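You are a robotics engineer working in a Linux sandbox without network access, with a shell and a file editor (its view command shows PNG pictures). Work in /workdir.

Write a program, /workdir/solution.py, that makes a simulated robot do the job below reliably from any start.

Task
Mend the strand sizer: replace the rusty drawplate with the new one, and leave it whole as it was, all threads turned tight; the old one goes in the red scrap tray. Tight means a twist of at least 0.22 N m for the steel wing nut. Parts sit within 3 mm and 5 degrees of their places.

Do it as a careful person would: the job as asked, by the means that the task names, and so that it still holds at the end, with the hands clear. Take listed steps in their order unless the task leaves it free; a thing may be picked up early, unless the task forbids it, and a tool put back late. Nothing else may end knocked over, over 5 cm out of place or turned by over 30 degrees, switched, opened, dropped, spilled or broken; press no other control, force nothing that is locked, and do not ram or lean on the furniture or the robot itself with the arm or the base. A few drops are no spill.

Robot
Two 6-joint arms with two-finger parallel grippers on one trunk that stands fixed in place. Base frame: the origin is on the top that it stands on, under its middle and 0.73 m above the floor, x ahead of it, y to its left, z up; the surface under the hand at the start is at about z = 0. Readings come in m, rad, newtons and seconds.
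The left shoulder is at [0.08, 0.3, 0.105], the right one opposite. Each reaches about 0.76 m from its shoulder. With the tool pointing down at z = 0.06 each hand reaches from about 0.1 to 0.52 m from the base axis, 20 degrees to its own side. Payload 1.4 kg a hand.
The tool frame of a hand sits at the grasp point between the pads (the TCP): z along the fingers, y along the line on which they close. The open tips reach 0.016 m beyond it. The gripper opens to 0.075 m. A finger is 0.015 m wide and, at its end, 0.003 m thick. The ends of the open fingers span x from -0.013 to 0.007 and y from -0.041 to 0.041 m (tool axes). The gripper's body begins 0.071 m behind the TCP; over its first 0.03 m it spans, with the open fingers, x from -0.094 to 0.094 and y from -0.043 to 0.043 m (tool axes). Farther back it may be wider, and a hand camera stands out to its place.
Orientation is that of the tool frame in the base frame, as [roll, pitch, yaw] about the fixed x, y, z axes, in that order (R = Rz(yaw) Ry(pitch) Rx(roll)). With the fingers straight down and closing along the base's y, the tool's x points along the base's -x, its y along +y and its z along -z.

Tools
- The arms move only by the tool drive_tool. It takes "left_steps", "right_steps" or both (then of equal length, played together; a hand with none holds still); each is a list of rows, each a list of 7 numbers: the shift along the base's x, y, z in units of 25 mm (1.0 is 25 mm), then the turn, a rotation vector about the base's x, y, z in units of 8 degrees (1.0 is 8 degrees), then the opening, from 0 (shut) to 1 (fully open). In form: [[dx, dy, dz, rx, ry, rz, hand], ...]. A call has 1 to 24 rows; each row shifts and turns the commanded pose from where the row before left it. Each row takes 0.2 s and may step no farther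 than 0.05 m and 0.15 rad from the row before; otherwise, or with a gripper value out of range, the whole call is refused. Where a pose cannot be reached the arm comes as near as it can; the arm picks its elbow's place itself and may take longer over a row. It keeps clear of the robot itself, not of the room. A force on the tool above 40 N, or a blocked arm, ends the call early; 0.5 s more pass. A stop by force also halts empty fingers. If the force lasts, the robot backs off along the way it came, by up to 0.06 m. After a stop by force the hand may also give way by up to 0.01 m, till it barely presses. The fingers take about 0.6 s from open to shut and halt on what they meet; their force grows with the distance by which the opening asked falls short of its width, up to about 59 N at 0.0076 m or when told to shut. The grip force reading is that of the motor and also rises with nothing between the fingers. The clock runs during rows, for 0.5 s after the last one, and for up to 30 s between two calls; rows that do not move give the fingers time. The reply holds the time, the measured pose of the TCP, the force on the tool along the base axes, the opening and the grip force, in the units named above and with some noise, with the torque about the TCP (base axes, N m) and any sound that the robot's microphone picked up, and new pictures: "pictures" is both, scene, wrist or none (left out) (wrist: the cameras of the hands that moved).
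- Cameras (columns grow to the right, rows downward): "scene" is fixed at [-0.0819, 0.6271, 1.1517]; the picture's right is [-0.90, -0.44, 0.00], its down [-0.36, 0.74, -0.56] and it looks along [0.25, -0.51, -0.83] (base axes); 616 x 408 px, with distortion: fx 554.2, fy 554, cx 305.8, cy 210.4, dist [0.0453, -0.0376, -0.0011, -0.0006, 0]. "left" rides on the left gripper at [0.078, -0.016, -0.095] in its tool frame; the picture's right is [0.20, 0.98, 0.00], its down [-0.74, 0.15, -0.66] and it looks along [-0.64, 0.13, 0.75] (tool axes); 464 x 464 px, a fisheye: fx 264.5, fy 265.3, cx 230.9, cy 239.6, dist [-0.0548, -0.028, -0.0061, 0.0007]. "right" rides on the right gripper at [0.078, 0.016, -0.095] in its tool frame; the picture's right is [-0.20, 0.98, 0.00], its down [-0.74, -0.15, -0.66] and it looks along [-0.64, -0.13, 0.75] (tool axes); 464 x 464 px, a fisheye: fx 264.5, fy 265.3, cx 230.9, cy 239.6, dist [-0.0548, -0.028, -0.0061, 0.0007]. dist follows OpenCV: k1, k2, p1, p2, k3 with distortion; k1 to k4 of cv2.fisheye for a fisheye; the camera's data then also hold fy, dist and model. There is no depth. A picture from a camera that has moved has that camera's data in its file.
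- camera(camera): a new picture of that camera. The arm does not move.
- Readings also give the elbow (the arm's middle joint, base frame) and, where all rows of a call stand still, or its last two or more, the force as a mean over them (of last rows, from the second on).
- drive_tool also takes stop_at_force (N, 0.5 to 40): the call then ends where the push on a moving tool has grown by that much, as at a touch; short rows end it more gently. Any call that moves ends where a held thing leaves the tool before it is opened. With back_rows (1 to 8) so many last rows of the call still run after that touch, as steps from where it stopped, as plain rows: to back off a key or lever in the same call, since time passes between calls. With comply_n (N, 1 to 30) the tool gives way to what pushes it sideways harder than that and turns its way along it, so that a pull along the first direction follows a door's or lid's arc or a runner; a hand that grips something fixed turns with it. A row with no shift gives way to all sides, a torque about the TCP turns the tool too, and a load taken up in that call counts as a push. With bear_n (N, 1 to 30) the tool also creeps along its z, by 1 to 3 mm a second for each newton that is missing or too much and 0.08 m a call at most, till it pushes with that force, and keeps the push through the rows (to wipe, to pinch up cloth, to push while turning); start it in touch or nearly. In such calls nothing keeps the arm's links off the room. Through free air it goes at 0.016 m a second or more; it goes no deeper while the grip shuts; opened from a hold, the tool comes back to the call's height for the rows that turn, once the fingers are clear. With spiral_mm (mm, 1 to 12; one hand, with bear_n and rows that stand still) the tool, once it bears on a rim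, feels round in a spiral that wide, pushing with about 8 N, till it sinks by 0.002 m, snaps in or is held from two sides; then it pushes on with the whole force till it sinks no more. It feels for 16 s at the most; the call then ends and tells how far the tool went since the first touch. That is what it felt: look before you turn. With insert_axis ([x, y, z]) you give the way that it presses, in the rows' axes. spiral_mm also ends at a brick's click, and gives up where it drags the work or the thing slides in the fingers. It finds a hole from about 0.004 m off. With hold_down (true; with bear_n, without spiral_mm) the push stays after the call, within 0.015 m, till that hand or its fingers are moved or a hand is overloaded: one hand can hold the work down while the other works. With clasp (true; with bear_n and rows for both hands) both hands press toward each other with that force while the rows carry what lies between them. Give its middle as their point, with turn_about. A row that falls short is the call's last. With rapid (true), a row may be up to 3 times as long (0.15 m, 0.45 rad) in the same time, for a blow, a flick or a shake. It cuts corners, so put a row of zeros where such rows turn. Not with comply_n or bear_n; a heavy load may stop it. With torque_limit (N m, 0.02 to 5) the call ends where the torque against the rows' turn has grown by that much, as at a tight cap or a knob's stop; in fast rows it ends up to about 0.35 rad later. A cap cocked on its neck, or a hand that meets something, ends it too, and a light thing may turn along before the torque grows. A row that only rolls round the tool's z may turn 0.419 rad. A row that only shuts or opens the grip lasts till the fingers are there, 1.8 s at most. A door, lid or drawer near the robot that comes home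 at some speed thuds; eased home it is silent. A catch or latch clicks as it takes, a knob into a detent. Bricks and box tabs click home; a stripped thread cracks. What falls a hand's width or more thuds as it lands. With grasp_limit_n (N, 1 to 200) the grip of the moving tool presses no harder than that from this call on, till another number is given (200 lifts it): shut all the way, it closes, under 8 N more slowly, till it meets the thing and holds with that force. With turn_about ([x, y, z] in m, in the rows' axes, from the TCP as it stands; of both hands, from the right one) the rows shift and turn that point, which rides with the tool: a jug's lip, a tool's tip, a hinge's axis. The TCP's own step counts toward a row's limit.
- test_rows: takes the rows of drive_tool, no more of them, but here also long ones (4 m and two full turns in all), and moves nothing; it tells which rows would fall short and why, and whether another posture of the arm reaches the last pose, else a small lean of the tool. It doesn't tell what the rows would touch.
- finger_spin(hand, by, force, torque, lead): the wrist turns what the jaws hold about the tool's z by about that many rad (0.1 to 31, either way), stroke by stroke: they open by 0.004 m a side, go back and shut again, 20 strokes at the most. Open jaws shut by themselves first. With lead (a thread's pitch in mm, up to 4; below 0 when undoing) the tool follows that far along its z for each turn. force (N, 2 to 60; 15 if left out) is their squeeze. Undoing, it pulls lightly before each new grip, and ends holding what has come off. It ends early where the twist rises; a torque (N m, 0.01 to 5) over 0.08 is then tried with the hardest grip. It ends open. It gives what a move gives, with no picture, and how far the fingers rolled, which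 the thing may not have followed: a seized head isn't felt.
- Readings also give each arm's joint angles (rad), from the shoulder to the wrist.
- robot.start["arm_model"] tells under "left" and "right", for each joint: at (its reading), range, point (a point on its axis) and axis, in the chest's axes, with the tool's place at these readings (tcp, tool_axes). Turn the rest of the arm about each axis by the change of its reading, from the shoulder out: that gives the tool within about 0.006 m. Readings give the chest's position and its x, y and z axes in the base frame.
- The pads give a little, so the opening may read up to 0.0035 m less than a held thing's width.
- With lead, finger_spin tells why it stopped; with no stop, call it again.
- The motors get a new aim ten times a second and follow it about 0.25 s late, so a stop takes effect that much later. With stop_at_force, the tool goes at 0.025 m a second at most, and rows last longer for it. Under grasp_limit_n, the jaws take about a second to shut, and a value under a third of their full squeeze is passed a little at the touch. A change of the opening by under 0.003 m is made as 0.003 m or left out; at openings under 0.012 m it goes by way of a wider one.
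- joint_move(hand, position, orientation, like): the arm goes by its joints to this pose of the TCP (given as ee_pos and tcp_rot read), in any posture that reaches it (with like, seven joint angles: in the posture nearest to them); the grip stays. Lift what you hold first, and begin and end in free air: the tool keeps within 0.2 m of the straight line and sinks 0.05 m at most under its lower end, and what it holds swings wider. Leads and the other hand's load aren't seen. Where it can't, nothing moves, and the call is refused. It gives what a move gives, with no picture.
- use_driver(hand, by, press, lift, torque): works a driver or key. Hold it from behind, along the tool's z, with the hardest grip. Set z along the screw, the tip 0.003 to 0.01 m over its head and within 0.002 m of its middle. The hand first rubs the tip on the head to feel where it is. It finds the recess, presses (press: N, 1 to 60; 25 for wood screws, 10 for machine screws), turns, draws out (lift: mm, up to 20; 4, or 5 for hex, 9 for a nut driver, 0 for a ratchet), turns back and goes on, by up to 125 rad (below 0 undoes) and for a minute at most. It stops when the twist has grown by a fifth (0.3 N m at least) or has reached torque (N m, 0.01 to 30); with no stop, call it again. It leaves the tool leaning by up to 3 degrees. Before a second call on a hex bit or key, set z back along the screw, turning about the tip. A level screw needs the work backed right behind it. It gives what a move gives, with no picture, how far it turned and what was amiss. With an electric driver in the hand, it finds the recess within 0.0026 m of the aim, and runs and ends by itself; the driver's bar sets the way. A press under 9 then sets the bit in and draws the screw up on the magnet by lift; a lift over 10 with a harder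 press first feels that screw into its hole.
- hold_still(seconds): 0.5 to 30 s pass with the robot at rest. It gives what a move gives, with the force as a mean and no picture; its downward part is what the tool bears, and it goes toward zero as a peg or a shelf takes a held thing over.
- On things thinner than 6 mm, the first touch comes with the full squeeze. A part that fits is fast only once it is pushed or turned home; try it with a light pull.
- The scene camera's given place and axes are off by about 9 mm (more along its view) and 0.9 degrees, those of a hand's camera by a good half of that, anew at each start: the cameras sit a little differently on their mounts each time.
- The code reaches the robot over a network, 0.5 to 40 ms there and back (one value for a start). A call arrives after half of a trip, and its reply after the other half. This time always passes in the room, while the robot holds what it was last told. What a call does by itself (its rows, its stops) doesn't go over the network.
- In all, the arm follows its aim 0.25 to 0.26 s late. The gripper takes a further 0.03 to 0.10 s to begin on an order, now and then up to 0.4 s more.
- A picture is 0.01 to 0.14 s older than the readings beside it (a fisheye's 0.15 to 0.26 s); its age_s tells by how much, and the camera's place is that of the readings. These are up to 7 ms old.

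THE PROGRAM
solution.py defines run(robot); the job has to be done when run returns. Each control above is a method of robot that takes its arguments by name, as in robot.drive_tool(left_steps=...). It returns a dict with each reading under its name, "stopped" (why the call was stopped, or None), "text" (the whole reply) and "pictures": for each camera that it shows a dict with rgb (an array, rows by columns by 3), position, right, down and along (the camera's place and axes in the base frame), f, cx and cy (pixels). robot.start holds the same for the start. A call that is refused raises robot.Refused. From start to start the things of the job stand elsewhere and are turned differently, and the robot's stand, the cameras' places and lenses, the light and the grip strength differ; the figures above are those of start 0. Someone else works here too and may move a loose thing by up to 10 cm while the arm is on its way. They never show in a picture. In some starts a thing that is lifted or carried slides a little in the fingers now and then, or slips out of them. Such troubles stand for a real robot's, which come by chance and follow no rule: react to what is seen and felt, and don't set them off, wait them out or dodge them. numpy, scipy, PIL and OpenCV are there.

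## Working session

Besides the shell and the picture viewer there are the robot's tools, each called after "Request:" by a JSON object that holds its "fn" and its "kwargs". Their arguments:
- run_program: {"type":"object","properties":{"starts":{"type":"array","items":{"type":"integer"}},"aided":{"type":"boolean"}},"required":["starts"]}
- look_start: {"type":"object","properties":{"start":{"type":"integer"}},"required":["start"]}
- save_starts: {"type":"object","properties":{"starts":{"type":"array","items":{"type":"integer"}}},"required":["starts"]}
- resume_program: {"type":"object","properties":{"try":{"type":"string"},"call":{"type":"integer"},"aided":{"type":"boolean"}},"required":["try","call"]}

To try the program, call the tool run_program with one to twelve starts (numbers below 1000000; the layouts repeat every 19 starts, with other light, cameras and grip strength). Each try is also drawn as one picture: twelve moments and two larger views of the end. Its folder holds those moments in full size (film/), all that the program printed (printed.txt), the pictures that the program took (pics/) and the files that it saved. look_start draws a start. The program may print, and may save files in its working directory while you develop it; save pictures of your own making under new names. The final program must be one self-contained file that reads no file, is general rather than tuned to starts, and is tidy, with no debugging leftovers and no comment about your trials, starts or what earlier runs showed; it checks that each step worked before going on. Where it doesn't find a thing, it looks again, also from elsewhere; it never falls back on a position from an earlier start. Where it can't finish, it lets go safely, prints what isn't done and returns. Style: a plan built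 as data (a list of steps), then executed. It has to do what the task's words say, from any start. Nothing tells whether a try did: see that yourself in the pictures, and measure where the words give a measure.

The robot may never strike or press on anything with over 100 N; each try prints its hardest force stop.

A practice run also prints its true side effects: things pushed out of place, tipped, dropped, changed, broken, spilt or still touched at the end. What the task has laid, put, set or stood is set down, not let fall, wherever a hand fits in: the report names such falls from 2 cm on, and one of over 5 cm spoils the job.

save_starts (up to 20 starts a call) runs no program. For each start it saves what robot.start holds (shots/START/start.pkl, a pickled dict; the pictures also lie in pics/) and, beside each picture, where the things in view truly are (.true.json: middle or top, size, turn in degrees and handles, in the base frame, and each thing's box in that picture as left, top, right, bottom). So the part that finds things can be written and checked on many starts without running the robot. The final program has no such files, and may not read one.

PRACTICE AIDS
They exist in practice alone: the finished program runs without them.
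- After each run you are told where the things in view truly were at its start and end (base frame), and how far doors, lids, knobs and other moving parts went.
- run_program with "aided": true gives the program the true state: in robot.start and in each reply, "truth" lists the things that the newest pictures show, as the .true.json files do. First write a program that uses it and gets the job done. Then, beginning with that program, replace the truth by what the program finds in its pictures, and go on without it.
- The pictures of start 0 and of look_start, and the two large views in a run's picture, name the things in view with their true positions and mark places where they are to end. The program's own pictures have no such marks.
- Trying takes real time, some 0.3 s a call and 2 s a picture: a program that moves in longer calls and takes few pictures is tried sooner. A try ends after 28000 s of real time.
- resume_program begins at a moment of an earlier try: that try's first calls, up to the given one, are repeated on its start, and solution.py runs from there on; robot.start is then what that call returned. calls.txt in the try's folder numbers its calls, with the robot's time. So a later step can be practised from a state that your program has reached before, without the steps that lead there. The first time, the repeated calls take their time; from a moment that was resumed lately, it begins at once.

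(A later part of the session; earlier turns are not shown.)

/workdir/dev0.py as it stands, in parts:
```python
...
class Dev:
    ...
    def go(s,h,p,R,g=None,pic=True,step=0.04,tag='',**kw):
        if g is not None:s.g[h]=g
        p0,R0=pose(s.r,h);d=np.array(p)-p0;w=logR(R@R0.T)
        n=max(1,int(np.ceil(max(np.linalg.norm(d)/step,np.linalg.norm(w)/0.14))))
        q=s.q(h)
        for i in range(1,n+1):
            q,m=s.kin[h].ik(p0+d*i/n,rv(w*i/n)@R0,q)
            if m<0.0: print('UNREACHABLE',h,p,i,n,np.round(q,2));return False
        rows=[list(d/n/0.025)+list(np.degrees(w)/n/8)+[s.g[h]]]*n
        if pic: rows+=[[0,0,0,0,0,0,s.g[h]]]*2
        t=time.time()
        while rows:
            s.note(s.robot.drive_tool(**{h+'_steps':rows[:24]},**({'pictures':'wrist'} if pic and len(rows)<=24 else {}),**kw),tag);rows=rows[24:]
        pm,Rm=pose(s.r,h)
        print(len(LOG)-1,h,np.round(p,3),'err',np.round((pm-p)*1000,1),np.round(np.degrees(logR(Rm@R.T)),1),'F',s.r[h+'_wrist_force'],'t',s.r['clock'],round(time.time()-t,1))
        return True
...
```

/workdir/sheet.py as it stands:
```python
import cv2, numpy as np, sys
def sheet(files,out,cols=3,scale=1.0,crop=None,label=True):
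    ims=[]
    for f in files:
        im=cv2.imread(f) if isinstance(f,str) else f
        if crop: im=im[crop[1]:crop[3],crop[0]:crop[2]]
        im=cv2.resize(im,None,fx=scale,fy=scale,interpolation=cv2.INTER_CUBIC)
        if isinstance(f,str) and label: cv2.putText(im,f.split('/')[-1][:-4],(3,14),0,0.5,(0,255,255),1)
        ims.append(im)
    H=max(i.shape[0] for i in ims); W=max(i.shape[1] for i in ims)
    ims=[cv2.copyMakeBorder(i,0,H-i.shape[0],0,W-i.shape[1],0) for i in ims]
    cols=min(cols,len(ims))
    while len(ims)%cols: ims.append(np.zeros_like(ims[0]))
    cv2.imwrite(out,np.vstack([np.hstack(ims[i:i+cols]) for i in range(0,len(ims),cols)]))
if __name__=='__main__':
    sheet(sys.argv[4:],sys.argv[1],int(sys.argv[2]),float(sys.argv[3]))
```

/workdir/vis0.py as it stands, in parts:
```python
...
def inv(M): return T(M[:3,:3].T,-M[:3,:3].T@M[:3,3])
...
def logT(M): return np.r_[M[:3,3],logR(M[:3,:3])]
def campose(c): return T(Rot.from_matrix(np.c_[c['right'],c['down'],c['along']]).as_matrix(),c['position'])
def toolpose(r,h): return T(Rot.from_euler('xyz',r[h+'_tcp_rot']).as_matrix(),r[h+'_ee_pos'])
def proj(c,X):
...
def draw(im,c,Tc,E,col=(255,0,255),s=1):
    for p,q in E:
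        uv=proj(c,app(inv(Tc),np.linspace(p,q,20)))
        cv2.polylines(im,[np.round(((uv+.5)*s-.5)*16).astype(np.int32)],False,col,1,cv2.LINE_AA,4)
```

View /workdir/tmp/a.png

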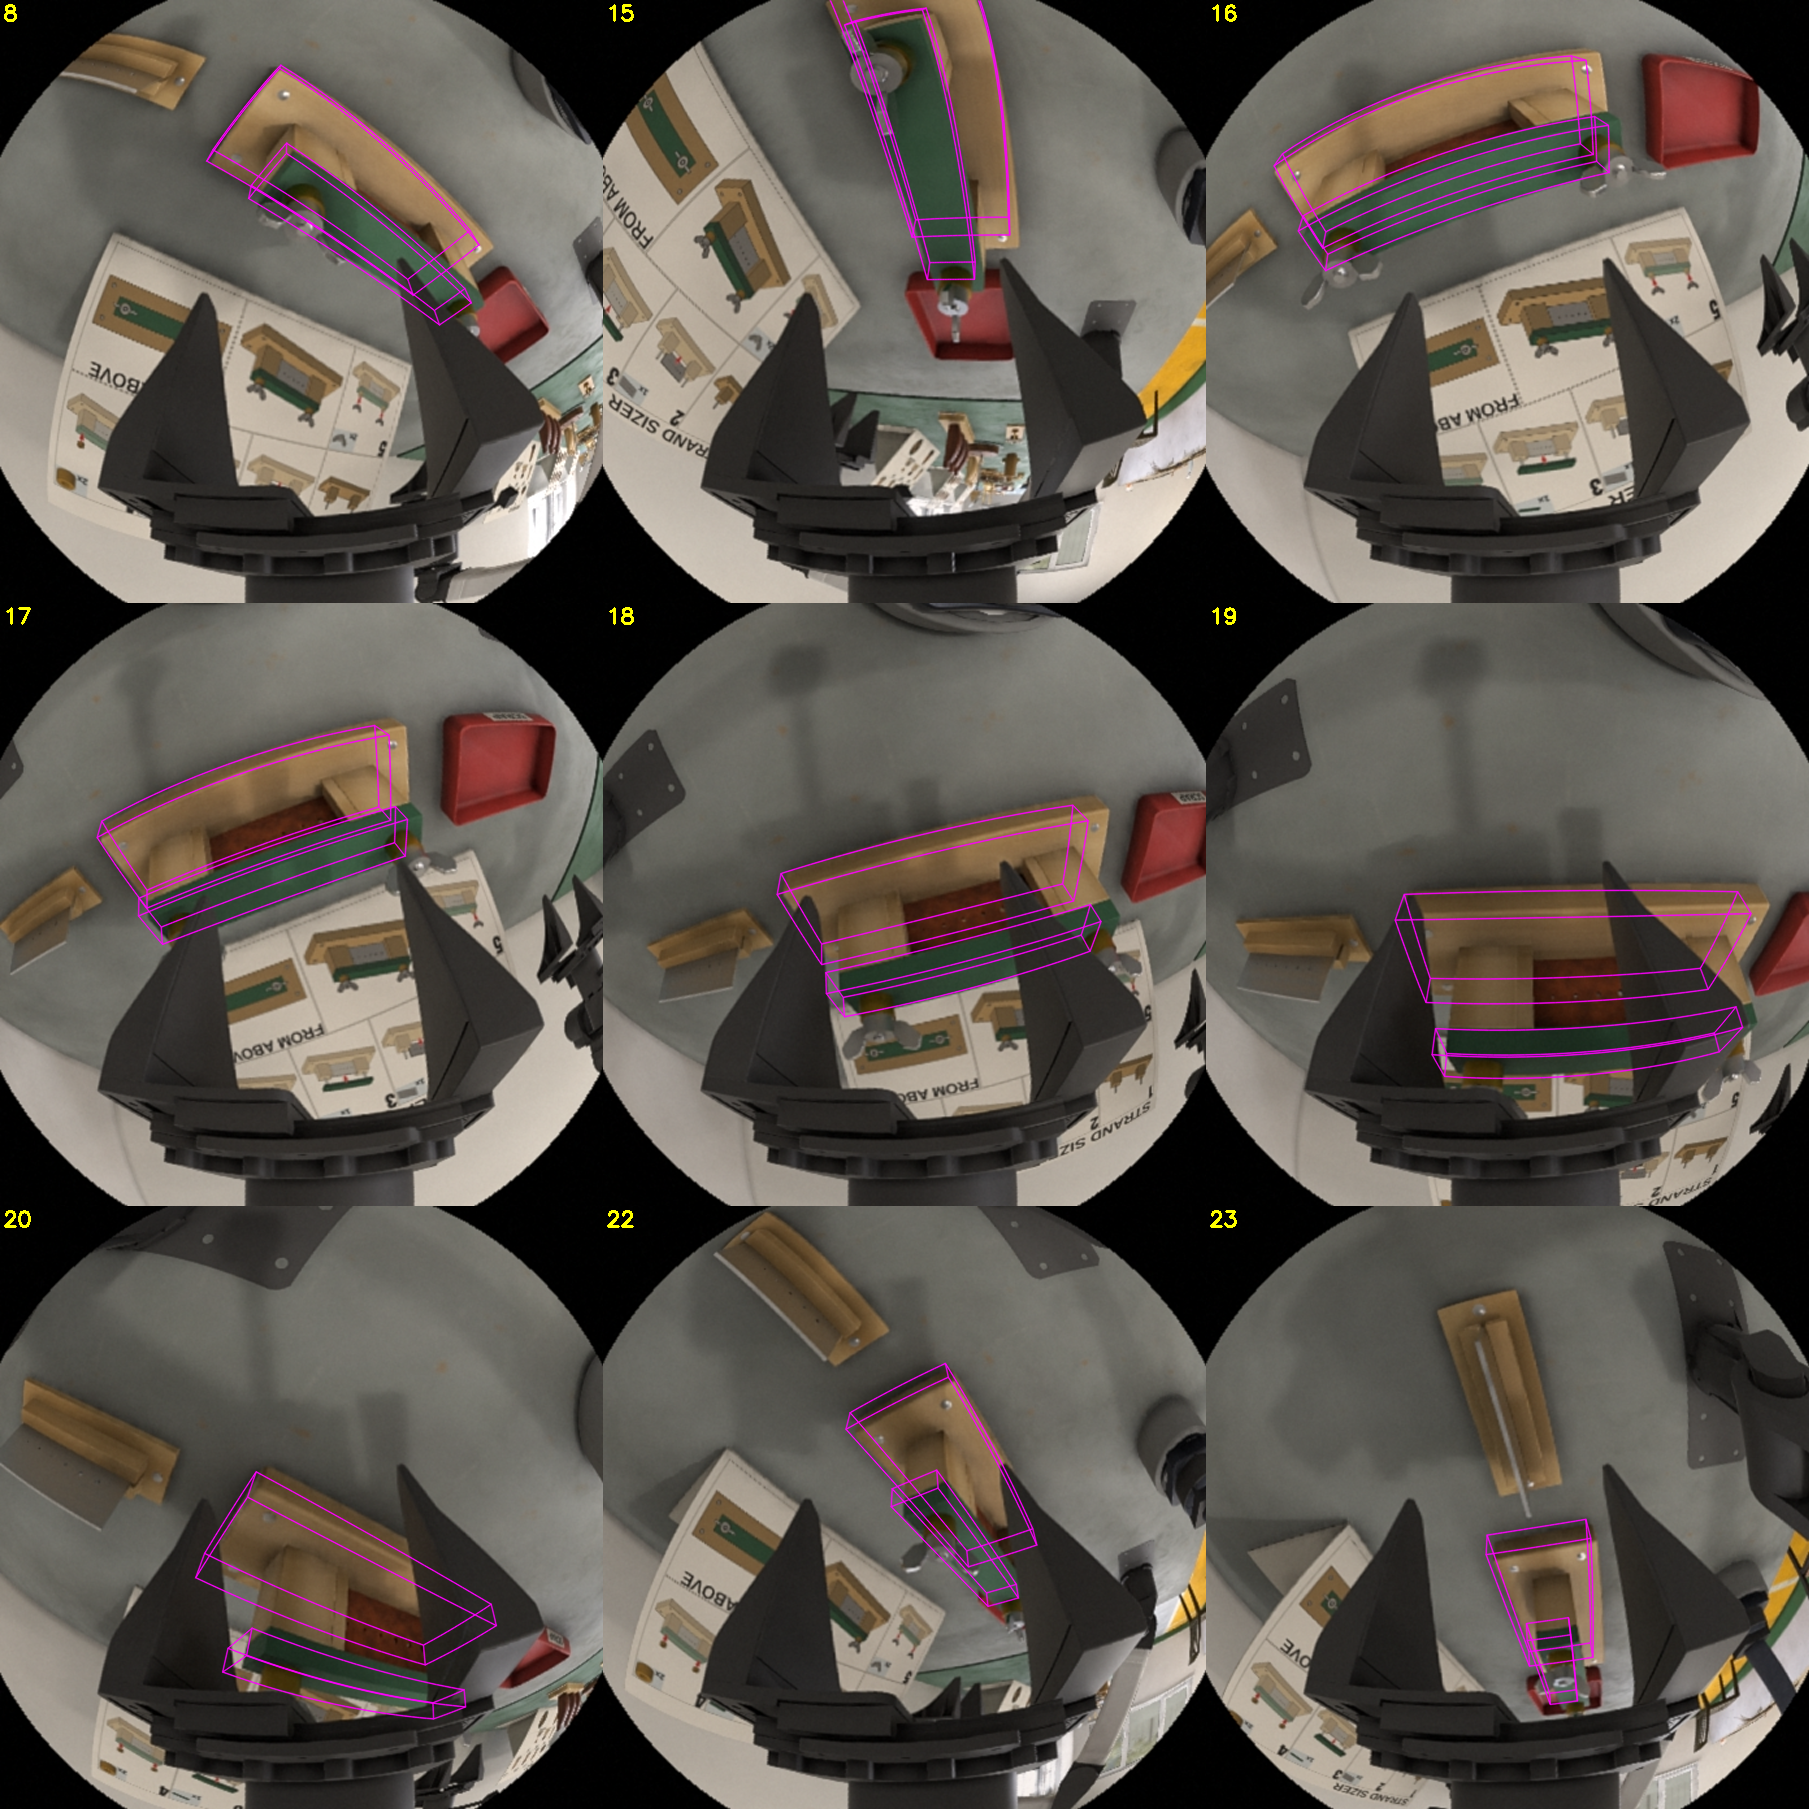

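```bash
cd /workdir; python3 - <<'EOF'
import pickle,sys
sys.path.insert(0,'/workdir')
from vis0 import *
from sheet import sheet
L=pickle.load(open('/workdir/runs/004_start3/log.pkl','rb'))
ims=[]
for i,h in ((2,'right'),(4,'right'),(6,'right'),(28,'left'),(30,'left'),(32,'left')):
    c=L[i]['pictures'][h]; im=c['rgb'][...,::-1].copy()
    Tc=inv(toolpose(L[i],h))@campose(c)
    print(h,L[i][h+'_finger_gap'],np.round(Tc[:3],4).tolist())
    im=(255*np.clip(im/150.,0,1)**.7).astype(np.uint8)
    s=2
    im=cv2.resize(im,None,fx=s,fy=s,interpolation=cv2.INTER_CUBIC)
    g=L[i][h+'_finger_gap']/2
    draw(im,c,Tc,[([0,-g,0.016],[0,-g,-.07]),([0,g,0.016],[0,g,-.07]),([0,-g,0],[0,g,0])],s=s)
    x0=50 if h=='right' else 30
    im=im[170*s:430*s,x0*s:(x0+380)*s].copy()
    for x in range(0,464,50): cv2.putText(im,str(x),((x-x0)*s,12),0,.4,(0,0,255),1); cv2.line(im,((x-x0)*s,0),((x-x0)*s,20),(0,0,255))
    for y in range(200,464,50): cv2.putText(im,str(y),(0,(y-170)*s),0,.4,(0,0,255),1); cv2.line(im,(0,(y-170)*s),(20,(y-170)*s),(0,0,255))
    ims.append(im)
sheet([ims[i] for i in (0,3,1,4,2,5)],'/workdir/tmp/a.png',2)
EOF
```

```text
right 0.0749 [[-0.2017, -0.7392, -0.6426, 0.0777], [0.9795, -0.1528, -0.1317, 0.0164], [-0.0008, -0.656, 0.7548, -0.0947]]
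right 0.03 [[-0.2024, -0.7387, -0.643, 0.0777], [0.9793, -0.1534, -0.1321, 0.0167], [-0.0011, -0.6564, 0.7544, -0.0945]]
right 0.0 [[-0.2025, -0.7387, -0.6429, 0.0779], [0.9793, -0.1529, -0.1328, 0.0164], [-0.0002, -0.6565, 0.7543, -0.0947]]
left 0.0749 [[0.203, -0.7385, -0.643, 0.0772], [0.9792, 0.1539, 0.1323, -0.0153], [0.0012, -0.6565, 0.7543, -0.0942]]
left 0.03 [[0.2045, -0.7381, -0.6429, 0.0772], [0.9789, 0.1543, 0.1342, -0.0158], [0.0001, -0.6568, 0.7541, -0.0947]]
left 0.0 [[0.2048, -0.7383, -0.6426, 0.0775], [0.9788, 0.1544, 0.1346, -0.0159], [-0.0002, -0.6565, 0.7543, -0.0949]]
```

View /workdir/tmp/a.png

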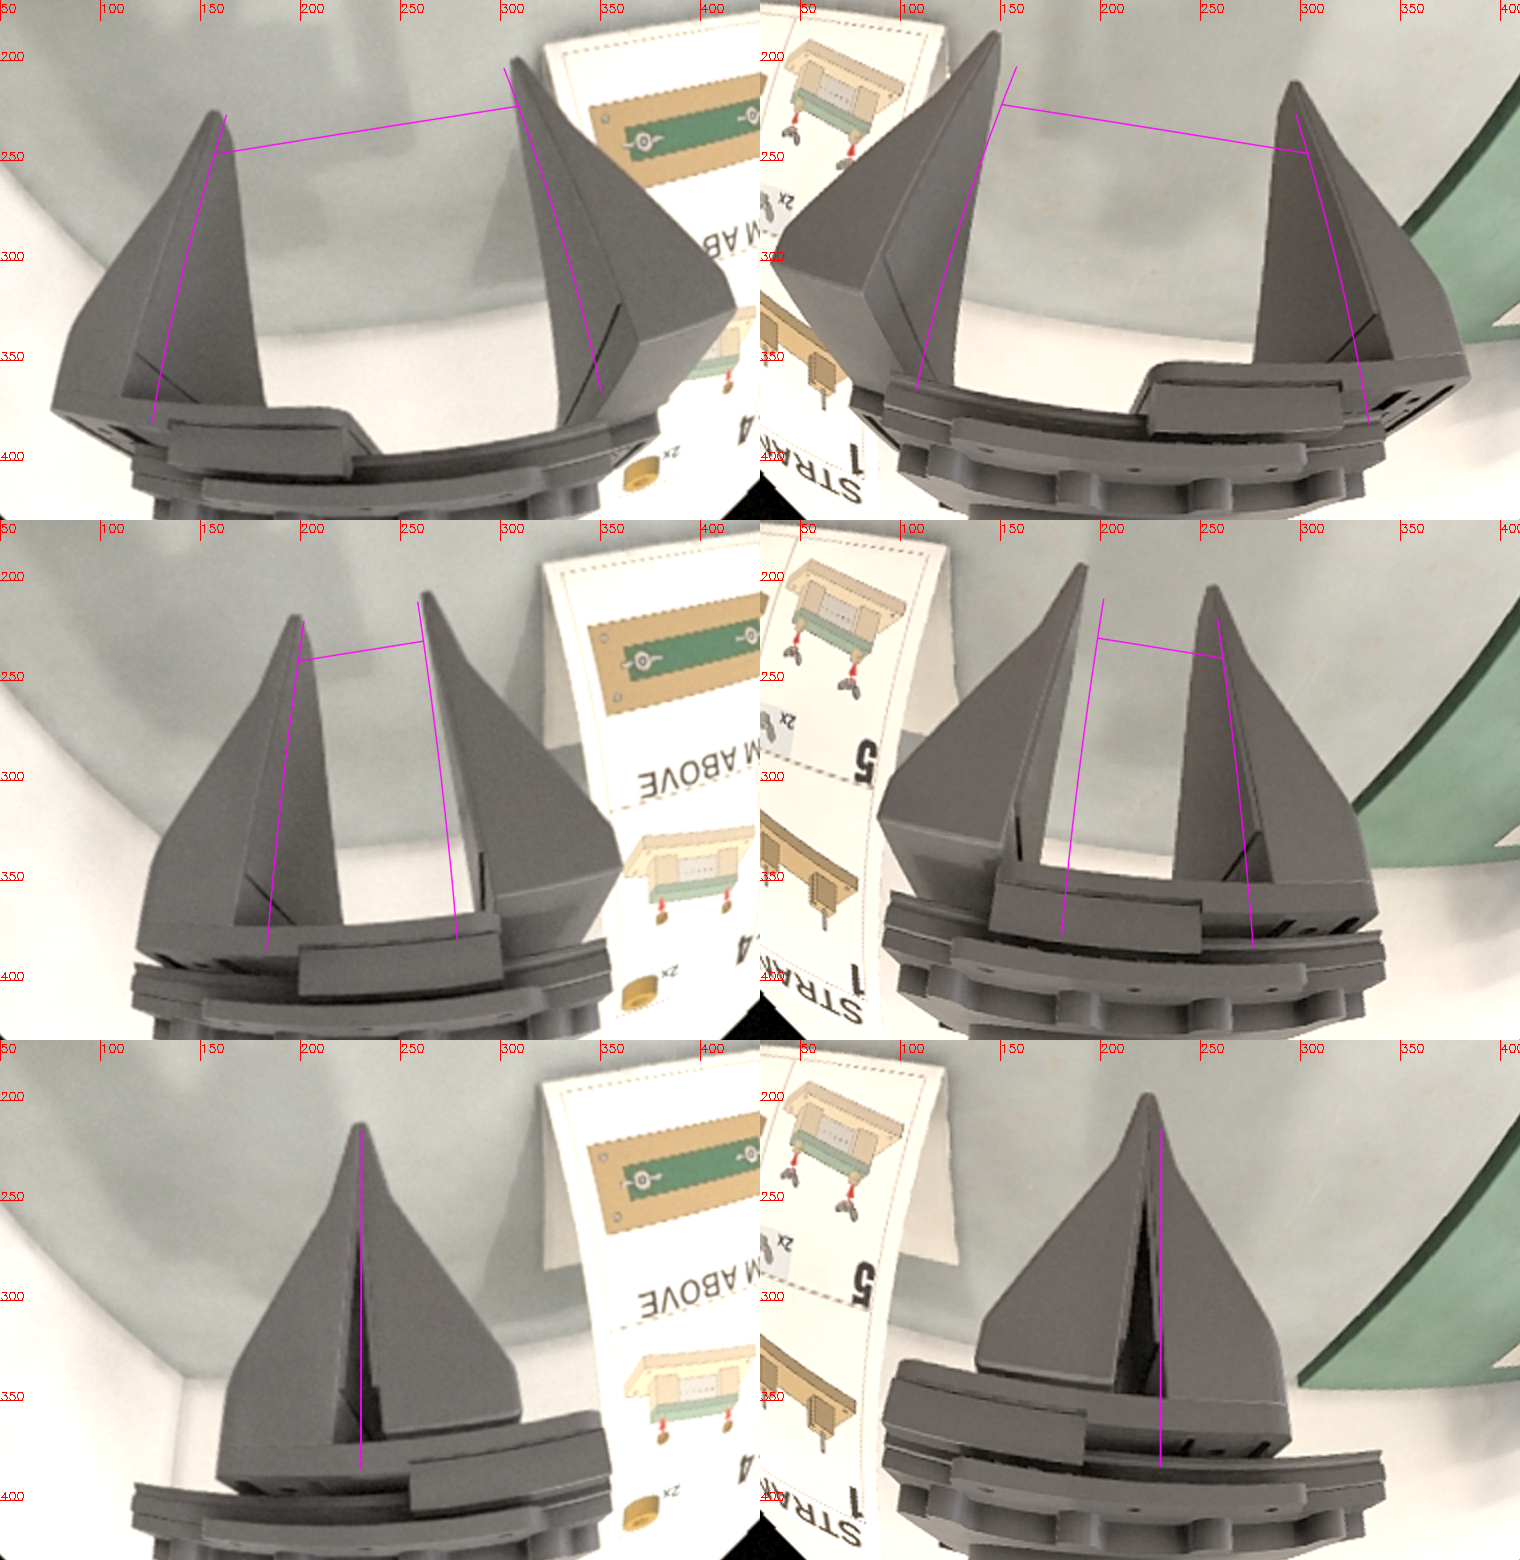

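```bash
mkdir -p /workdir/src; cd /workdir; cat > src/a_geom.py <<'EOF'
import cv2
import numpy as np
from scipy.spatial import ConvexHull
from scipy.spatial.transform import Rotation

MM = 0.001
DEG = np.pi / 180
EX, EY, EZ = np.eye(3)


# ---------------------------------------------------------------- rigid motions

def rot(vector):
    return Rotation.from_rotvec(np.array(vector, float)).as_matrix()


def rotvec(matrix):
    return Rotation.from_matrix(matrix[:3, :3]).as_rotvec()


def pose(at=(0, 0, 0), turn=None):
    out = np.eye(4)
    out[:3, 3] = at
    if turn is not None:
        out[:3, :3] = turn[:3, :3]
    return out


def inv(frame):
    return pose(-frame[:3, :3].T @ frame[:3, 3], frame[:3, :3].T)


def carry(frame, points):
    return np.asarray(points, float) @ frame[:3, :3].T + frame[:3, 3]


def motion(six):
    """The rigid motion of a shift and a rotation vector."""
    return pose(six[:3], rot(six[3:]))


def six_of(frame):
    return np.r_[frame[:3, 3], rotvec(frame)]


def spin(angle):
    return pose(turn=rot(EZ * angle))


def shifted(frame, by):
    return pose(frame[:3, 3] + by, frame)


def unit(vector):
    return vector / (np.linalg.norm(vector, axis=-1, keepdims=True) + 1e-12)


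def wrap(angle, period=2 * np.pi):
    return (angle + period / 2) % period - period / 2


def heading(vector):
    return np.arctan2(vector[1], vector[0])
EOF
cat > src/b_solids.py <<'EOF'
from a_geom import *  # dev


# ---------------------------------------------------------------- solids

# Colours as (log red/green, log blue/green), which shadows hardly change.
TINT = {"grey": (0, 0), "steel": (0, 0), "black": (0, 0), "wood": (0.26, -0.45), "green": (-0.45, -0.30),
        "brass": (0.25, -1.20), "rust": (0.80, -0.55), "red": (1.05, -0.10)}
COLOURS = list(TINT)
TINTS = np.array(list(TINT.values()), float)


class Shape:
    """A rigid thing made of convex pieces, each given by its corners (mm) and its colour."""

    def __init__(self, *pieces):
        self.pieces = pieces
        planes, starts, ends, sides, owner = [], [], [], [], []
        count = 0
        for index, (corners, _) in enumerate(pieces):
            hull = ConvexHull(np.asarray(corners, float) * MM)
            starts.append(sum(map(len, planes)))
            planes.append(np.unique(hull.equations.round(7), axis=0))
            for face, others in enumerate(hull.neighbors):
                for k, other in enumerate(others):
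                    normals = hull.equations[[face, other], :3]
                    if other > face and normals[0] @ normals[1] < 0.99999:
                        ends.append(np.delete(hull.simplices[face], k) + count)
                        sides.append(normals)
                        owner.append(index)
            count += len(corners)
        self.corners = np.vstack([corners for corners, _ in pieces]) * MM
        self.planes, self.starts = np.vstack(planes), np.array(starts)
        self.ends, self.sides, self.owner = np.array(ends), np.array(sides), np.array(owner)
        self.sharp = (self.sides[:, 0] * self.sides[:, 1]).sum(1) < 0.6
        self.colour = np.array([COLOURS.index(colour) for _, colour in pieces])

    def cast(self, eye, rays):
        """How far each ray goes before it meets the shape, and the piece that it meets."""
        slope = rays @ self.planes[:, :3].T
        reach = -(self.planes[:, :3] @ eye + self.planes[:, 3]) / np.where(abs(slope) < 1e-9, 1e-9, slope)
        enter = np.maximum.reduceat(np.where(slope < 0, reach, -np.inf), self.starts, axis=1)
        leave = np.minimum.reduceat(np.where(slope >= 0, reach, np.inf), self.starts, axis=1)
        depth = np.where((enter < leave) & (enter > 0), enter, np.inf)
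        return depth.min(1), depth.argmin(1)

    def outline(self, eye, spacing):
        """Sample the edges that face the eye, `spacing` rad apart: edge numbers and shares along them."""
        a, b = self.corners[self.ends[:, 0]], self.corners[self.ends[:, 1]]
        facing = (self.sides * (eye - a)[:, None]).sum(2) > 0
        drawn = np.flatnonzero((facing[:, 0] != facing[:, 1]) | (self.sharp & facing[:, 0]))
        seen = np.linalg.norm(unit(a - eye) - unit(b - eye), axis=1)[drawn]
        counts = np.ceil(seen / spacing - 0.25).astype(int)
        edges = np.repeat(drawn, counts)
        order = np.arange(len(edges)) - np.repeat(np.cumsum(counts) - counts, counts)
        return edges, (order + 0.5) / np.repeat(counts, counts)


def box(xs, ys, zs):
    return [(x, y, z) for x in xs for y in ys for z in zs]


def drum(radius, zs, y=0.0, sides=16):
    angles = np.arange(sides) * 2 * np.pi / sides
    return [(radius * np.cos(a), y + radius * np.sin(a), z) for z in zs for a in angles]


def both(size):
    return -size, size
EOF
cat > src/c_view.py <<'EOF'
from b_solids import *  # dev


# ---------------------------------------------------------------- pictures

class View:
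    """One picture with its lens."""

    def __init__(self, shot):
        self.fisheye = shot.get("model") == "fisheye"
        self.focal = np.array([shot["f"], shot.get("fy", shot["f"])])
        self.centre = np.array([shot["cx"], shot["cy"]])
        self.dist = np.array(shot.get("dist", np.zeros(5)), float)
        axes = np.column_stack([shot["right"], shot["down"], shot["along"]])
        self.read = pose(shot["position"], Rotation.from_matrix(axes).as_matrix())
        self.rgb = np.asarray(shot["rgb"], np.float32)
        self.size = np.array(self.rgb.shape[1::-1])
        lit = (cv2.blur(self.rgb.max(2), (5, 5)) > 14).astype(np.uint8)
        rim = cv2.convexHull(cv2.findNonZero(lit))
        self.field = cv2.erode(cv2.fillConvexPoly(np.zeros_like(lit), rim, 1), np.ones((11, 11), np.uint8),
                               borderValue=0)
        self.rgb *= 110 / np.median(self.rgb[self.field > 0])
        logs = np.log(cv2.GaussianBlur(self.rgb, (0, 0), 0.8) + 8)
        self.tint = np.dstack([logs[..., 0] - logs[..., 1], logs[..., 2] - logs[..., 1]])
        self.tint -= np.median(self.tint[self.field > 0], axis=0).clip(-0.15, 0.15)
        self.smooth = cv2.GaussianBlur(self.rgb, (0, 0), 0.6)

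    def project(self, points):
        """Pixels of points that are given in the camera's frame."""
        k, flat, depth = self.dist, points[..., :2], points[..., 2:]
        if self.fisheye:
            radius = np.linalg.norm(flat, axis=-1, keepdims=True) + 1e-12
            angle = np.minimum(np.arctan2(radius, depth), 1.3)
            flat = flat / radius * angle * np.polyval([*k[3::-1], 1], angle ** 2)
        else:
            flat = flat / np.maximum(depth, 1e-3)
            square = np.minimum((flat ** 2).sum(-1, keepdims=True), 1)
            flat = (flat * (np.polyval([k[4], k[1], k[0], 1], square) + 2 * (flat @ k[[3, 2]])[..., None])
                    + square * k[[3, 2]])
        return flat * self.focal + self.centre

    def rays(self, pixels):
        undo = cv2.fisheye.undistortPoints if self.fisheye else cv2.undistortPoints
        flat = undo(((pixels - self.centre) / self.focal).reshape(-1, 1, 2), np.eye(3), self.dist)
        return unit(np.column_stack([flat.reshape(-1, 2), np.ones(len(flat))]))

    @staticmethod
    def sample(image, pixels):
        grid = pixels.reshape(-1, pixels.shape[-2], 2).astype(np.float32)
        values = cv2.remap(image, grid, None, cv2.INTER_LINEAR, borderMode=cv2.BORDER_REPLICATE)
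        return values.reshape(pixels.shape[:-1] + image.shape[2:])

    def shows(self, pixels):
        return self.sample(self.field, pixels) > 0


def cast(things, rays):
    """Depth and colour of what rays from the camera meet; things are (shape, pose in the camera's frame)."""
    depth, colour = np.full(len(rays), np.inf), np.zeros(len(rays), int)
    for shape, place in things:
        reach, piece = shape.cast(inv(place)[:3, 3], rays @ place[:3, :3])
        colour = np.where(reach < depth, shape.colour[piece], colour)
        depth = np.minimum(depth, reach)
    return depth, colour


class Outline:
    """Points on the edges of a shape that the camera should see, and the colours on their two sides."""

    def __init__(self, view, shape, place, others=(), spacing=4.0, margin=3.0):
        edges, share = shape.outline(inv(place)[:3, 3], spacing / view.focal[0])
        a, b = shape.corners[shape.ends[edges, 0]], shape.corners[shape.ends[edges, 1]]
        points = a + share[:, None] * (b - a)
        seen = carry(place, points)
        pixels = view.project(seen)
        along = unit(view.project(carry(place, points + 0.2 * MM * unit(b - a))) - pixels)
        across = along[:, ::-1] * [-1, 1]
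        keep = view.shows(pixels) & (seen[:, 2] > 0.01) if len(edges) else np.zeros(0, bool)
        colours = np.zeros((2, len(edges)), int)
        if keep.any():
            things, distance = [(shape, place), *others], np.linalg.norm(seen, axis=1)
            keep &= cast(things, unit(seen))[0] > distance - 0.5 * MM
            for side, sign in enumerate((-1, 1)):
                colours[side] = cast(things, view.rays(pixels + sign * 1.2 * across))[1]
                if others:
                    keep &= cast(others, view.rays(pixels + sign * margin * across))[0] > distance - 6 * MM
        self.view, self.edges, self.share = view, edges[keep], share[keep]
        self.points, self.across, self.colours = points[keep], across[keep], colours[:, keep]
        self.step = TINTS[self.colours[1]] - TINTS[self.colours[0]]
        black = self.colours == COLOURS.index("black")
        self.rise = black[0] * 1.0 - black[1]
        self.border = self.colours[0] != self.colours[1]

    def pixels(self, place):
        return self.view.project(carry(place, self.points))

    def profile(self, image, pixels, offsets):
        along = self.across[:, ::-1] * [-1, 1]
        line = pixels[:, None] + offsets[:, None] * self.across[:, None]
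        return sum(self.view.sample(image, line + t * along[:, None]) for t in (-1.3, 0, 1.3)) / 3

    def evidence(self, pixels, reach):
        """For offsets across each edge point: how much the picture there looks like that edge (0 to 1)."""
        offsets = np.arange(-reach - 2, reach + 2.1, 0.5)
        rgb, tint = (self.profile(image, pixels, offsets) for image in (self.view.smooth, self.view.tint))
        slope = rgb[:, 6:-2] - rgb[:, 2:-6]
        level = (rgb[:, 8:] + rgb[:, :-8]).mean(2) / 2
        contrast = np.linalg.norm(slope, axis=2) / (level + 30)
        score = contrast / (contrast + 0.25)
        size = np.linalg.norm(self.step, axis=1)
        agree = ((tint[:, 8:] - tint[:, :-8]) * self.step[:, None]).sum(2) / (size[:, None] ** 2 + 1e-6)
        score = np.where(size[:, None] > 0.2, (0.4 + 0.6 * score) * (agree * 1.6).clip(0, 1), 0.8 * score)
        score *= (self.rise[:, None] * slope.sum(2) >= 0) | (size[:, None] > 0.2)
        return offsets[4:-4], score, contrast

    def find(self, pixels, reach):
        """Offset (px) of the picture's edge from each point, and the trust in it."""
        offsets, score, contrast = self.evidence(pixels, reach + 0.5)
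        peak = (contrast[:, 1:-1] >= contrast[:, :-2]) & (contrast[:, 1:-1] > contrast[:, 2:])
        merit = peak * score[:, 1:-1] * np.exp(-0.5 * (offsets[1:-1] / (0.8 * reach)) ** 2)
        rows, best = np.arange(len(pixels)), merit.argmax(1) + 1
        before, at, after = (contrast[rows, best + k] for k in (-1, 0, 1))
        fine = (0.25 * (before - after) / np.minimum(before - 2 * at + after, -1e-6)).clip(-0.25, 0.25)
        trust = np.where(merit.max(1) > 0, ((score[rows, best] - 0.12) / 0.4).clip(0, 1), 0)
        return offsets[best] + fine, trust

    def slopes(self, place):
        """How each point's offset changes with a small motion of the shape in its own frame."""
        here = self.pixels(place)
        return np.column_stack([((self.pixels(place @ motion(d)) - here) * self.across).sum(1)
                                for d in np.eye(6) * 1e-5]) / 1e-5


class Fit:
    """Moves a shape till its edges lie on the picture's. `doubt` is the covariance of its pose (own frame)."""

    def __init__(self, view, shape, place, doubt, others=(), reaches=(8, 5, 3, 2, 1.5), spacing=4.0):
        start, stiff = place, np.linalg.inv(doubt)
        self.place, self.info, self.match, self.count = place, np.zeros((6, 6)), 0.0, 0
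        for reach in reaches:
            self.outline = line = Outline(view, shape, place, others, spacing, margin=min(reach, 4) + 1)
            if len(line.points) < 8:
                return
            found, trust = line.find(line.pixels(place), reach)
            slopes, astray = line.slopes(place), six_of(inv(start) @ place)
            step = np.zeros(6)
            for scale in np.maximum(reach * np.array([0.7, 0.5, 0.35, 0.25, 0.25]), 0.45):
                weight = trust / (1 + ((found - slopes @ step) / scale) ** 2) ** 2 / max(1.5, reach) ** 2
                info = slopes.T @ (weight[:, None] * slopes)
                step = np.linalg.solve(info + stiff, slopes.T @ (weight * found) - stiff @ astray)
            place = place @ motion(step)
        self.miss, self.trust = found - slopes @ step, trust
        self.good = (abs(self.miss) < 0.9) & (trust > 0.2)
        self.place, self.info, self.count = place, info, int(self.good.sum())
        self.match = self.good[line.border].mean() if line.border.any() else 0.0


def spread(shift, turn):
    return np.diag(np.r_[np.broadcast_to(shift, 3), np.broadcast_to(turn, 3)] ** 2)


def adjoint(frame):
    """Maps a small motion given in `frame` to the same motion given in its parent."""
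    turn, out = frame[:3, :3], np.zeros((6, 6))
    out[:3, :3] = out[3:, 3:] = turn
    out[:3, 3:] = np.cross(frame[:3, 3], turn.T).T
    return out


def moved_doubt(frame, doubt):
    return adjoint(frame) @ doubt @ adjoint(frame).T
EOF
cat > dv.py <<'EOF'
import sys; sys.path[:0]=['/workdir/src','/workdir']
import pickle, time
from c_view import *
from sheet import sheet
np.set_printoptions(precision=2,suppress=True,linewidth=170)
def toolpose(r,h): return pose(r[h+'_ee_pos'],Rotation.from_euler('xyz',r[h+'_tcp_rot']).as_matrix())
def canvas(view,s=2): return cv2.resize(np.clip(view.rgb[...,::-1],0,255).astype(np.uint8),None,fx=s,fy=s,interpolation=cv2.INTER_CUBIC)
def dots(im,px,col,s=2,r=1):
    for p in px: cv2.circle(im,tuple(np.round(((p+.5)*s-.5)*16).astype(int).tolist()),int(r*16),col,-1,cv2.LINE_AA,4)
def drawshape(im,view,shape,place,others=(),col=(255,0,255),s=2,r=0.7):
    o=Outline(view,shape,place,others,spacing=2.5,margin=0.5); dots(im,o.pixels(place),col,s,r)
def drawfit(im,f,s=2,r=0.8):
    if not hasattr(f,'good'): return
    px=f.outline.pixels(f.place); dots(im,px[f.good],(0,255,0),s,r); dots(im,px[~f.good],(0,0,255),s,r)
def mmdeg(x): return np.r_[x[:3]*1000,np.degrees(x[3:])]
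def label(im,t): cv2.putText(im,str(t),(3,18),0,.6,(0,255,255),2); return im
EOF
python3 - <<'EOF'
exec(open('/workdir/dv.py').read())
L=pickle.load(open('/workdir/runs/004_start3/log.pkl','rb'))
V=[View(L[i]['pictures']['right']) for i in (2,4,6)]; gaps=[.0749,.03,0]
Tc=inv(toolpose(L[2],'right'))@V[0].read
def tri(px,sgn):
    A=[];b=[]
    for v,g,p in zip(V,gaps,px):
        if p is None: continue
        d=Tc[:3,:3]@v.rays(np.array([p],float))[0]; o=Tc[:3,3]-[0,sgn*g/2,0]
        P=np.eye(3)-np.outer(d,d);A.append(P);b.append(P@o)
    return np.linalg.lstsq(np.vstack(A),np.hstack(b))[0]*1000
for n,px,s in [('tip',[(157,227),(198,219),(229,213)],-1),('bend1',[(141,262),(180,258),(215,252)],-1),('bend2',[(87,332),(126,342),(164,347)],-1),('corner',[(77,374),(118,385),(159,391)],-1),('innerfront',[(111,371),(167,374),(217,374)],-1),('innerback top',[(166,243),(207,238),None],-1),('innerback bot',[(182,375),(222,374),None],-1),('rail end',[(225,378),(299,368),(349,358)],-1),
  ('tip',[(307,201),(263,207),(232,213)],1),('bend1',[(332,236),(283,245),(245,251)],1),('bend2',[(412,309),(356,326),(307,333)],1),('corner',[(418,326),(362,346),(311,360)],1),('innerfront',[(368,343),(298,361),(241,368)],1),('innerback',[(329,385),(286,368),None],1)]:
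    print(n,s,tri(px,s))
EOF
```

```text
tip -1 [6.59 0.86 7.84]
bend1 -1 [-0.58 -7.44 -9.46]
bend2 -1 [  2.84 -22.73 -54.4 ]
corner -1 [  3.73 -22.   -73.21]
innerfront -1 [  6.84  -2.4  -68.95]
innerback top -1 [-4.36  2.28  6.44]
innerback bot -1 [-52.56  -0.08 -47.34]
rail end -1 [  3.    36.58 -68.58]
tip 1 [ 4.4   2.12 11.38]
bend1 1 [  2.66   7.37 -14.85]
bend2 1 [  6.99  24.94 -59.57]
corner 1 [  6.6   25.02 -67.18]
innerfront 1 [  7.39   5.27 -67.36]
innerback 1 [-20.02  -0.55 -64.73]
```

```bash
cd /workdir; cat >> src/c_view.py <<'EOF'


def likeness(line, places, width):
    """How well an outline lies on the picture at each of many poses, judged `width` px to its two sides."""
    view = line.view
    pixels = view.project(np.einsum("nij,mj->nmi", places[:, :3, :3], line.points) + places[:, None, :3, 3])
    out, back = pixels + width * line.across, pixels - width * line.across
    size = (line.step ** 2).sum(1)
    tinted = size > 0.04
    score = np.zeros(pixels.shape[:2])
    if tinted.any():
        change = view.sample(view.tint, out[:, tinted]) - view.sample(view.tint, back[:, tinted])
        score[:, tinted] = (1.4 * (change * line.step[tinted]).sum(2) / size[tinted]).clip(0, 1)
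    if not tinted.all():
        a, b = (view.sample(view.smooth, side[:, ~tinted]).mean(2) for side in (out, back))
        change = (a - b) / ((a + b) / 2 + 30)
        change = np.where(line.rise[~tinted] != 0, change * line.rise[~tinted], 0.6 * abs(change)).clip(0)
        score[:, ~tinted] = change / (change + 0.15)
    return score.mean(1)


def search(view, shape, place, doubt, others=(), widths=(9, 6, 4, 3, 2), tries=900, spacing=7.0):
    """A rough pose from a wide doubt: random poses are drawn ever closer round the best of the last draw."""
    chance = np.random.default_rng(0)
    start, stiff, mean, scatter = place, np.linalg.inv(doubt), np.zeros(6), doubt
    for width in widths:
        line = Outline(view, shape, place, others, spacing)
        if len(line.points) < 8:
            break
        for _ in range(2):
            sixes = mean + chance.standard_normal((tries, 6)) @ np.linalg.cholesky(scatter).T
            moves = np.tile(np.eye(4), (tries, 1, 1))
            moves[:, :3, 3], moves[:, :3, :3] = sixes[:, :3], rot(sixes[:, 3:])
            score = likeness(line, start @ moves, width) - 0.002 * ((sixes @ stiff) * sixes).sum(1)
            best = sixes[np.argsort(-score)[:tries // 25]]
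            mean, scatter = best[:tries // 75].mean(0), 1.3 * np.cov(best.T) + 1e-4 * doubt
        place = start @ motion(mean)
    return place
EOF
cat > shapes_dev.py <<'EOF'
from dv import *
FP=dict(tz=14,t0=1,t1=6,ty=2, az=5,a0=-5,a1=6,ay=4, bz=-12,b0=-9,b1=6,by=7.5, cz=-57,c0=-24,c1=6,cy=24, dz=-70,d0=-28,d1=6,dy=24, bi=0,ci=0,di=0)
def finger_pieces(sign,gap,P=FP):
    def sec(k): return box((P[k+'0'],P[k+'1']),(sign*(gap/2+P.get(k+'i',0)),sign*(gap/2+P[k+'y'])),(P[k+'z'],))
    return [(sec('t')+sec('a')+sec('b'),'black'),(sec('b')+sec('c')+sec('d'),'black')]
def fingers(gap,P=FP): return Shape(*finger_pieces(1,gap,P),*finger_pieces(-1,gap,P))
def hand(gap,P=FP): return Shape(*finger_pieces(1,gap,P),*finger_pieces(-1,gap,P),(box((-35,15),both(55),(-130,-66)),'black'))
PALM=Shape((box((-35,15),both(65),(-130,-64)),'black'))
SP=dict(bw=45,bl=122,bh=24,pw=16,pi=47,po=90,ph=80,barw=17,barl=92,cr=10.8,nr=9.5,nh=122,sr=4,sh=125)
def sizer_pieces(P=SP):
    out=[(box(both(P['bw']),both(P['bl']),(0,P['bh'])),'wood')]
    for s in (-1,1): out.append((box(both(P['pw']),(s*P['pi'],s*P['po']),(P['bh'],P['ph'])),'wood'))
    out.append((box(both(1.5),both(55),(24,79)),'rust'))
    out.append((box(both(P['barw']),both(P['barl']),(80,96)),'green'))
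    for s in (-1,1): out.append((drum(P['cr'],(96,110),74*s),'brass'))
    return out
NUTS=Shape((drum(10,(110,125),74),'steel'),(drum(10,(110,125),-74),'steel'))
EOF
cat > t1.py <<'EOF'
from shapes_dev import *
res={};ims=[]
S=Shape(*sizer_pieces())
for run in ('004_start3','004_start12'):
  L=pickle.load(open(f'runs/{run}/log.pkl','rb'))
  for h in ('right','left'):
    i0=2 if h=='right' else 28
    v=View(L[i0]['pictures'][h]); H0=inv(v.read)@toolpose(L[i0],h)
    d=spread(4*MM,0.5*DEG)
    H=search(v,fingers(75),H0,d,[(PALM,H0)])
    print(run,h,mmdeg(six_of(inv(H0)@H)))
    for i,r in enumerate(L):
        if r.get('tag') in ('v','roll') and h in r['pictures']:
            t=time.time()
            v=View(r['pictures'][h]); P0=inv(v.read)@pose([.23,-.04,0])
            d=moved_doubt(inv(P0),spread(10*MM,2.5*DEG))
            oth=[(hand(75),H)]
            P=search(v,S,P0,d,oth); t1=time.time()
            f=Fit(v,S,P,d,oth+[(NUTS,P)])
            res[run,h,i]=(f.place,H)
            print(i,mmdeg(six_of(inv(toolpose(r,h))@pose([.23,-.04,0])@inv(f.place)@H)),round(f.match,2),f.count,round(t1-t,2),round(time.time()-t1,2))
            if run=='004_start3' and i in(8,15,17,19,22,42):
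                im=canvas(v,1.4);drawfit(im,f,1.4);drawshape(im,v,fingers(75),H,s=1.4);ims.append(label(im,i))
pickle.dump(res,open('tmp/res.pkl','wb'))
sheet(ims,'tmp/a.png',3)
EOF
python3 t1.py
```

```text
004_start3 right [-5.92  1.38 11.13 -0.28 -0.15  0.23]
8 [-2.67 -3.39 19.36  0.02 -0.7   3.01] 0.58 261 1.14 0.07
9 [-8.29 -4.25 18.25  0.23 -0.93  2.59] 0.82 366 1.1 0.05
10 [-5.32 -4.49 18.63  0.63 -0.32  2.95] 0.72 327 0.78 0.05
11 [-0.89 -2.87 19.05  0.37 -0.21  3.02] 0.77 243 0.62 0.04
12 [ 1.91  2.77 13.89  0.77 -0.25  3.29] 0.78 235 0.61 0.04
13 [-1.25  7.42 18.96  0.03  0.69  3.3 ] 0.78 257 0.76 0.04
14 [-2.79 -3.29 19.35  0.34 -0.32  2.64] 0.65 278 0.76 0.05
15 [-0.69  0.78 14.74  1.08  1.94  2.51] 0.81 265 0.73 0.04
16 [-6.23 -4.6  16.49  0.77 -1.17  2.5 ] 0.87 395 0.83 0.05
17 [-7.27 -6.4  16.1   0.24 -1.09  2.1 ] 0.84 266 0.75 0.05
18 [-8.69 -1.74 17.89  2.55 -2.44  4.07] 0.73 260 0.72 0.04
19 [-14.16  -5.52  16.84   0.73  -1.27   1.87] 0.39 157 0.41 0.04
20 [-11.9   -8.13  14.66   0.43  -1.1    2.19] 0.56 101 0.29 0.04
21 [-6.29 -8.51 19.16  1.12 -0.51  2.48] 0.62 240 0.59 0.04
22 [-2.36 -1.83 17.4   0.21  0.46  2.91] 0.79 195 0.52 0.04
23 [-1.33  0.49  9.28 -0.48  1.18  2.65] 0.72 88 0.2 0.02
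24 [-6.55 -3.74 16.43 -1.09 -0.15  2.04] 0.75 93 0.28 0.03
25 [-4.61 -2.56 20.31 -0.77 -0.18  3.35] 0.55 99 0.31 0.03
004_start3 left [ 2.74 -2.83  6.98  0.19 -0.35  0.33]
34 [ 3.5   7.4  13.31 -0.19  1.83 -1.94] 0.78 216 0.58 0.04
35 [-1.27  6.56  4.48 -2.69 -0.36 -1.79] 0.74 296 0.76 0.04
36 [ 2.27 10.39 10.7  -0.5   1.09 -2.15] 0.74 284 0.74 0.04
37 [10.93  5.29  6.64 -0.44  0.31 -1.77] 0.9 224 0.53 0.03
38 [11.45 -2.08  9.48  0.74  0.66 -2.43] 0.81 228 0.52 0.03
39 [ 6.07 -8.23 13.54  1.55  0.42 -2.25] 0.77 244 0.61 0.04
40 [ 3.25  6.79 13.49 -0.07  1.83 -1.85] 0.73 207 0.59 0.04
41 [13.02  1.82  8.23 -0.17  0.75 -1.36] 0.72 272 0.72 0.04
42 [-0.63  9.55  8.93 -2.6   0.31 -1.51] 0.86 384 0.78 0.05
43 [-0.59  9.45  9.24 -3.65 -0.69 -2.1 ] 0.8 305 0.74 0.04
44 [-2.44 10.1   9.4  -3.46 -1.   -2.81] 0.72 284 0.7 0.04
45 [-5.88 11.94 15.83 -1.18 -1.11 -2.06] 0.58 176 0.41 0.04
46 [10.94 11.6  -1.38  0.58  1.33 -1.34] 0.92 70 0.23 0.03
47 [ 6.98 13.59 11.47 -1.41  0.01 -0.48] 0.7 182 0.46 0.03
48 [ 9.7   4.2   9.74 -0.68  0.59 -1.58] 0.79 159 0.39 0.03
004_start12 right [-1.89  2.79  7.8  -0.52 -0.11  0.07]
8 [-0.67 -3.77 19.82 -1.08  0.42  3.24] 0.66 283 0.73 0.04
9 [-6.13 -4.35 17.88 -0.43  0.63  3.01] 0.85 374 0.78 0.04
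10 [-3.29 -3.88 17.98 -0.25  0.6   3.54] 0.73 332 0.73 0.04
11 [ 0.88 -1.99 19.7  -0.89  0.17  3.49] 0.79 261 0.58 0.04
12 [ 3.37  3.17 14.35 -0.03 -0.15  3.77] 0.77 239 0.55 0.03
13 [ 0.44  8.34 17.88  0.13  0.12  3.73] 0.81 294 0.65 0.04
14 [-0.58 -2.43 19.87 -0.94  0.3   3.04] 0.66 289 0.68 0.04
15 [ 1.04  1.37 15.49  0.24  2.16  3.02] 0.85 316 0.66 0.04
16 [-4.38 -4.55 16.94  0.54  0.61  2.97] 0.85 391 0.75 0.05
17 [-5.24 -4.43 17.2   0.91  0.03  3.3 ] 0.68 293 0.66 0.04
18 [-5.57 -1.85 17.2   2.01 -0.65  4.65] 0.73 261 0.62 0.04
19 [-8.6  -5.63 14.98  0.75  2.31  3.21] 0.49 149 0.33 0.04
20 [ 0.02 -2.24  4.71 -1.51  4.31  3.87] 0.62 87 0.24 0.05
21 [-2.86 -6.72 20.02  0.06  0.51  2.97] 0.73 278 0.59 0.04
22 [-0.93 -0.76 19.43 -0.75  0.74  3.33] 0.76 203 0.52 0.03
23 [-1.75  1.93  9.84 -0.66  1.61  3.18] 0.64 90 0.2 0.02
24 [-4.67 -1.79 15.74 -1.3   0.94  2.66] 0.76 94 0.27 0.03
25 [-2.06 -0.55 21.75 -1.37  0.38  3.94] 0.74 106 0.27 0.03
004_start12 left [-1.67 -0.31  4.41  0.35  0.01  1.07]
34 [ 4.28 11.45 14.51  2.18  3.71  1.96] 0.76 215 0.53 0.04
35 [-1.41 10.69  5.06 -2.82  2.61  1.99] 0.74 309 0.72 0.04
36 [ 3.3  14.41  9.25  0.55  3.77  1.71] 0.65 241 0.69 0.04
37 [14.   11.06  7.91  2.82  1.5   2.35] 0.79 187 0.47 0.03
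38 [14.95  1.43 11.78  4.11  0.31  1.88] 0.88 266 0.5 0.03
39 [ 8.41 -7.68 18.24  3.99 -1.62  1.55] 0.65 236 0.62 0.04
40 [ 4.49 11.3  14.98  2.3   3.84  2.13] 0.75 214 0.56 0.04
41 [17.9   8.28 11.69  3.12  1.91  2.34] 0.84 296 0.63 0.04
42 [-1.87 15.82 11.21 -2.64  3.27  2.59] 0.83 385 0.78 0.04
43 [-2.39 16.74 11.4  -3.96  2.34  2.09] 0.79 310 0.71 0.04
44 [-4.32 16.77 10.16 -4.01  1.99  1.13] 0.72 279 0.7 0.07
45 [-5.35 15.71 13.26 -1.49  2.1   1.64] 0.58 180 0.48 0.04
46 [ 4.1  11.75  8.29 -2.07  3.68  0.52] 0.85 70 0.24 0.03
47 [ 8.52 17.95 10.15  0.46  3.61  2.49] 0.65 152 0.58 0.05
48 [ 8.53  6.36 12.59  1.55  2.58  1.91] 0.77 151 0.5 0.05
```

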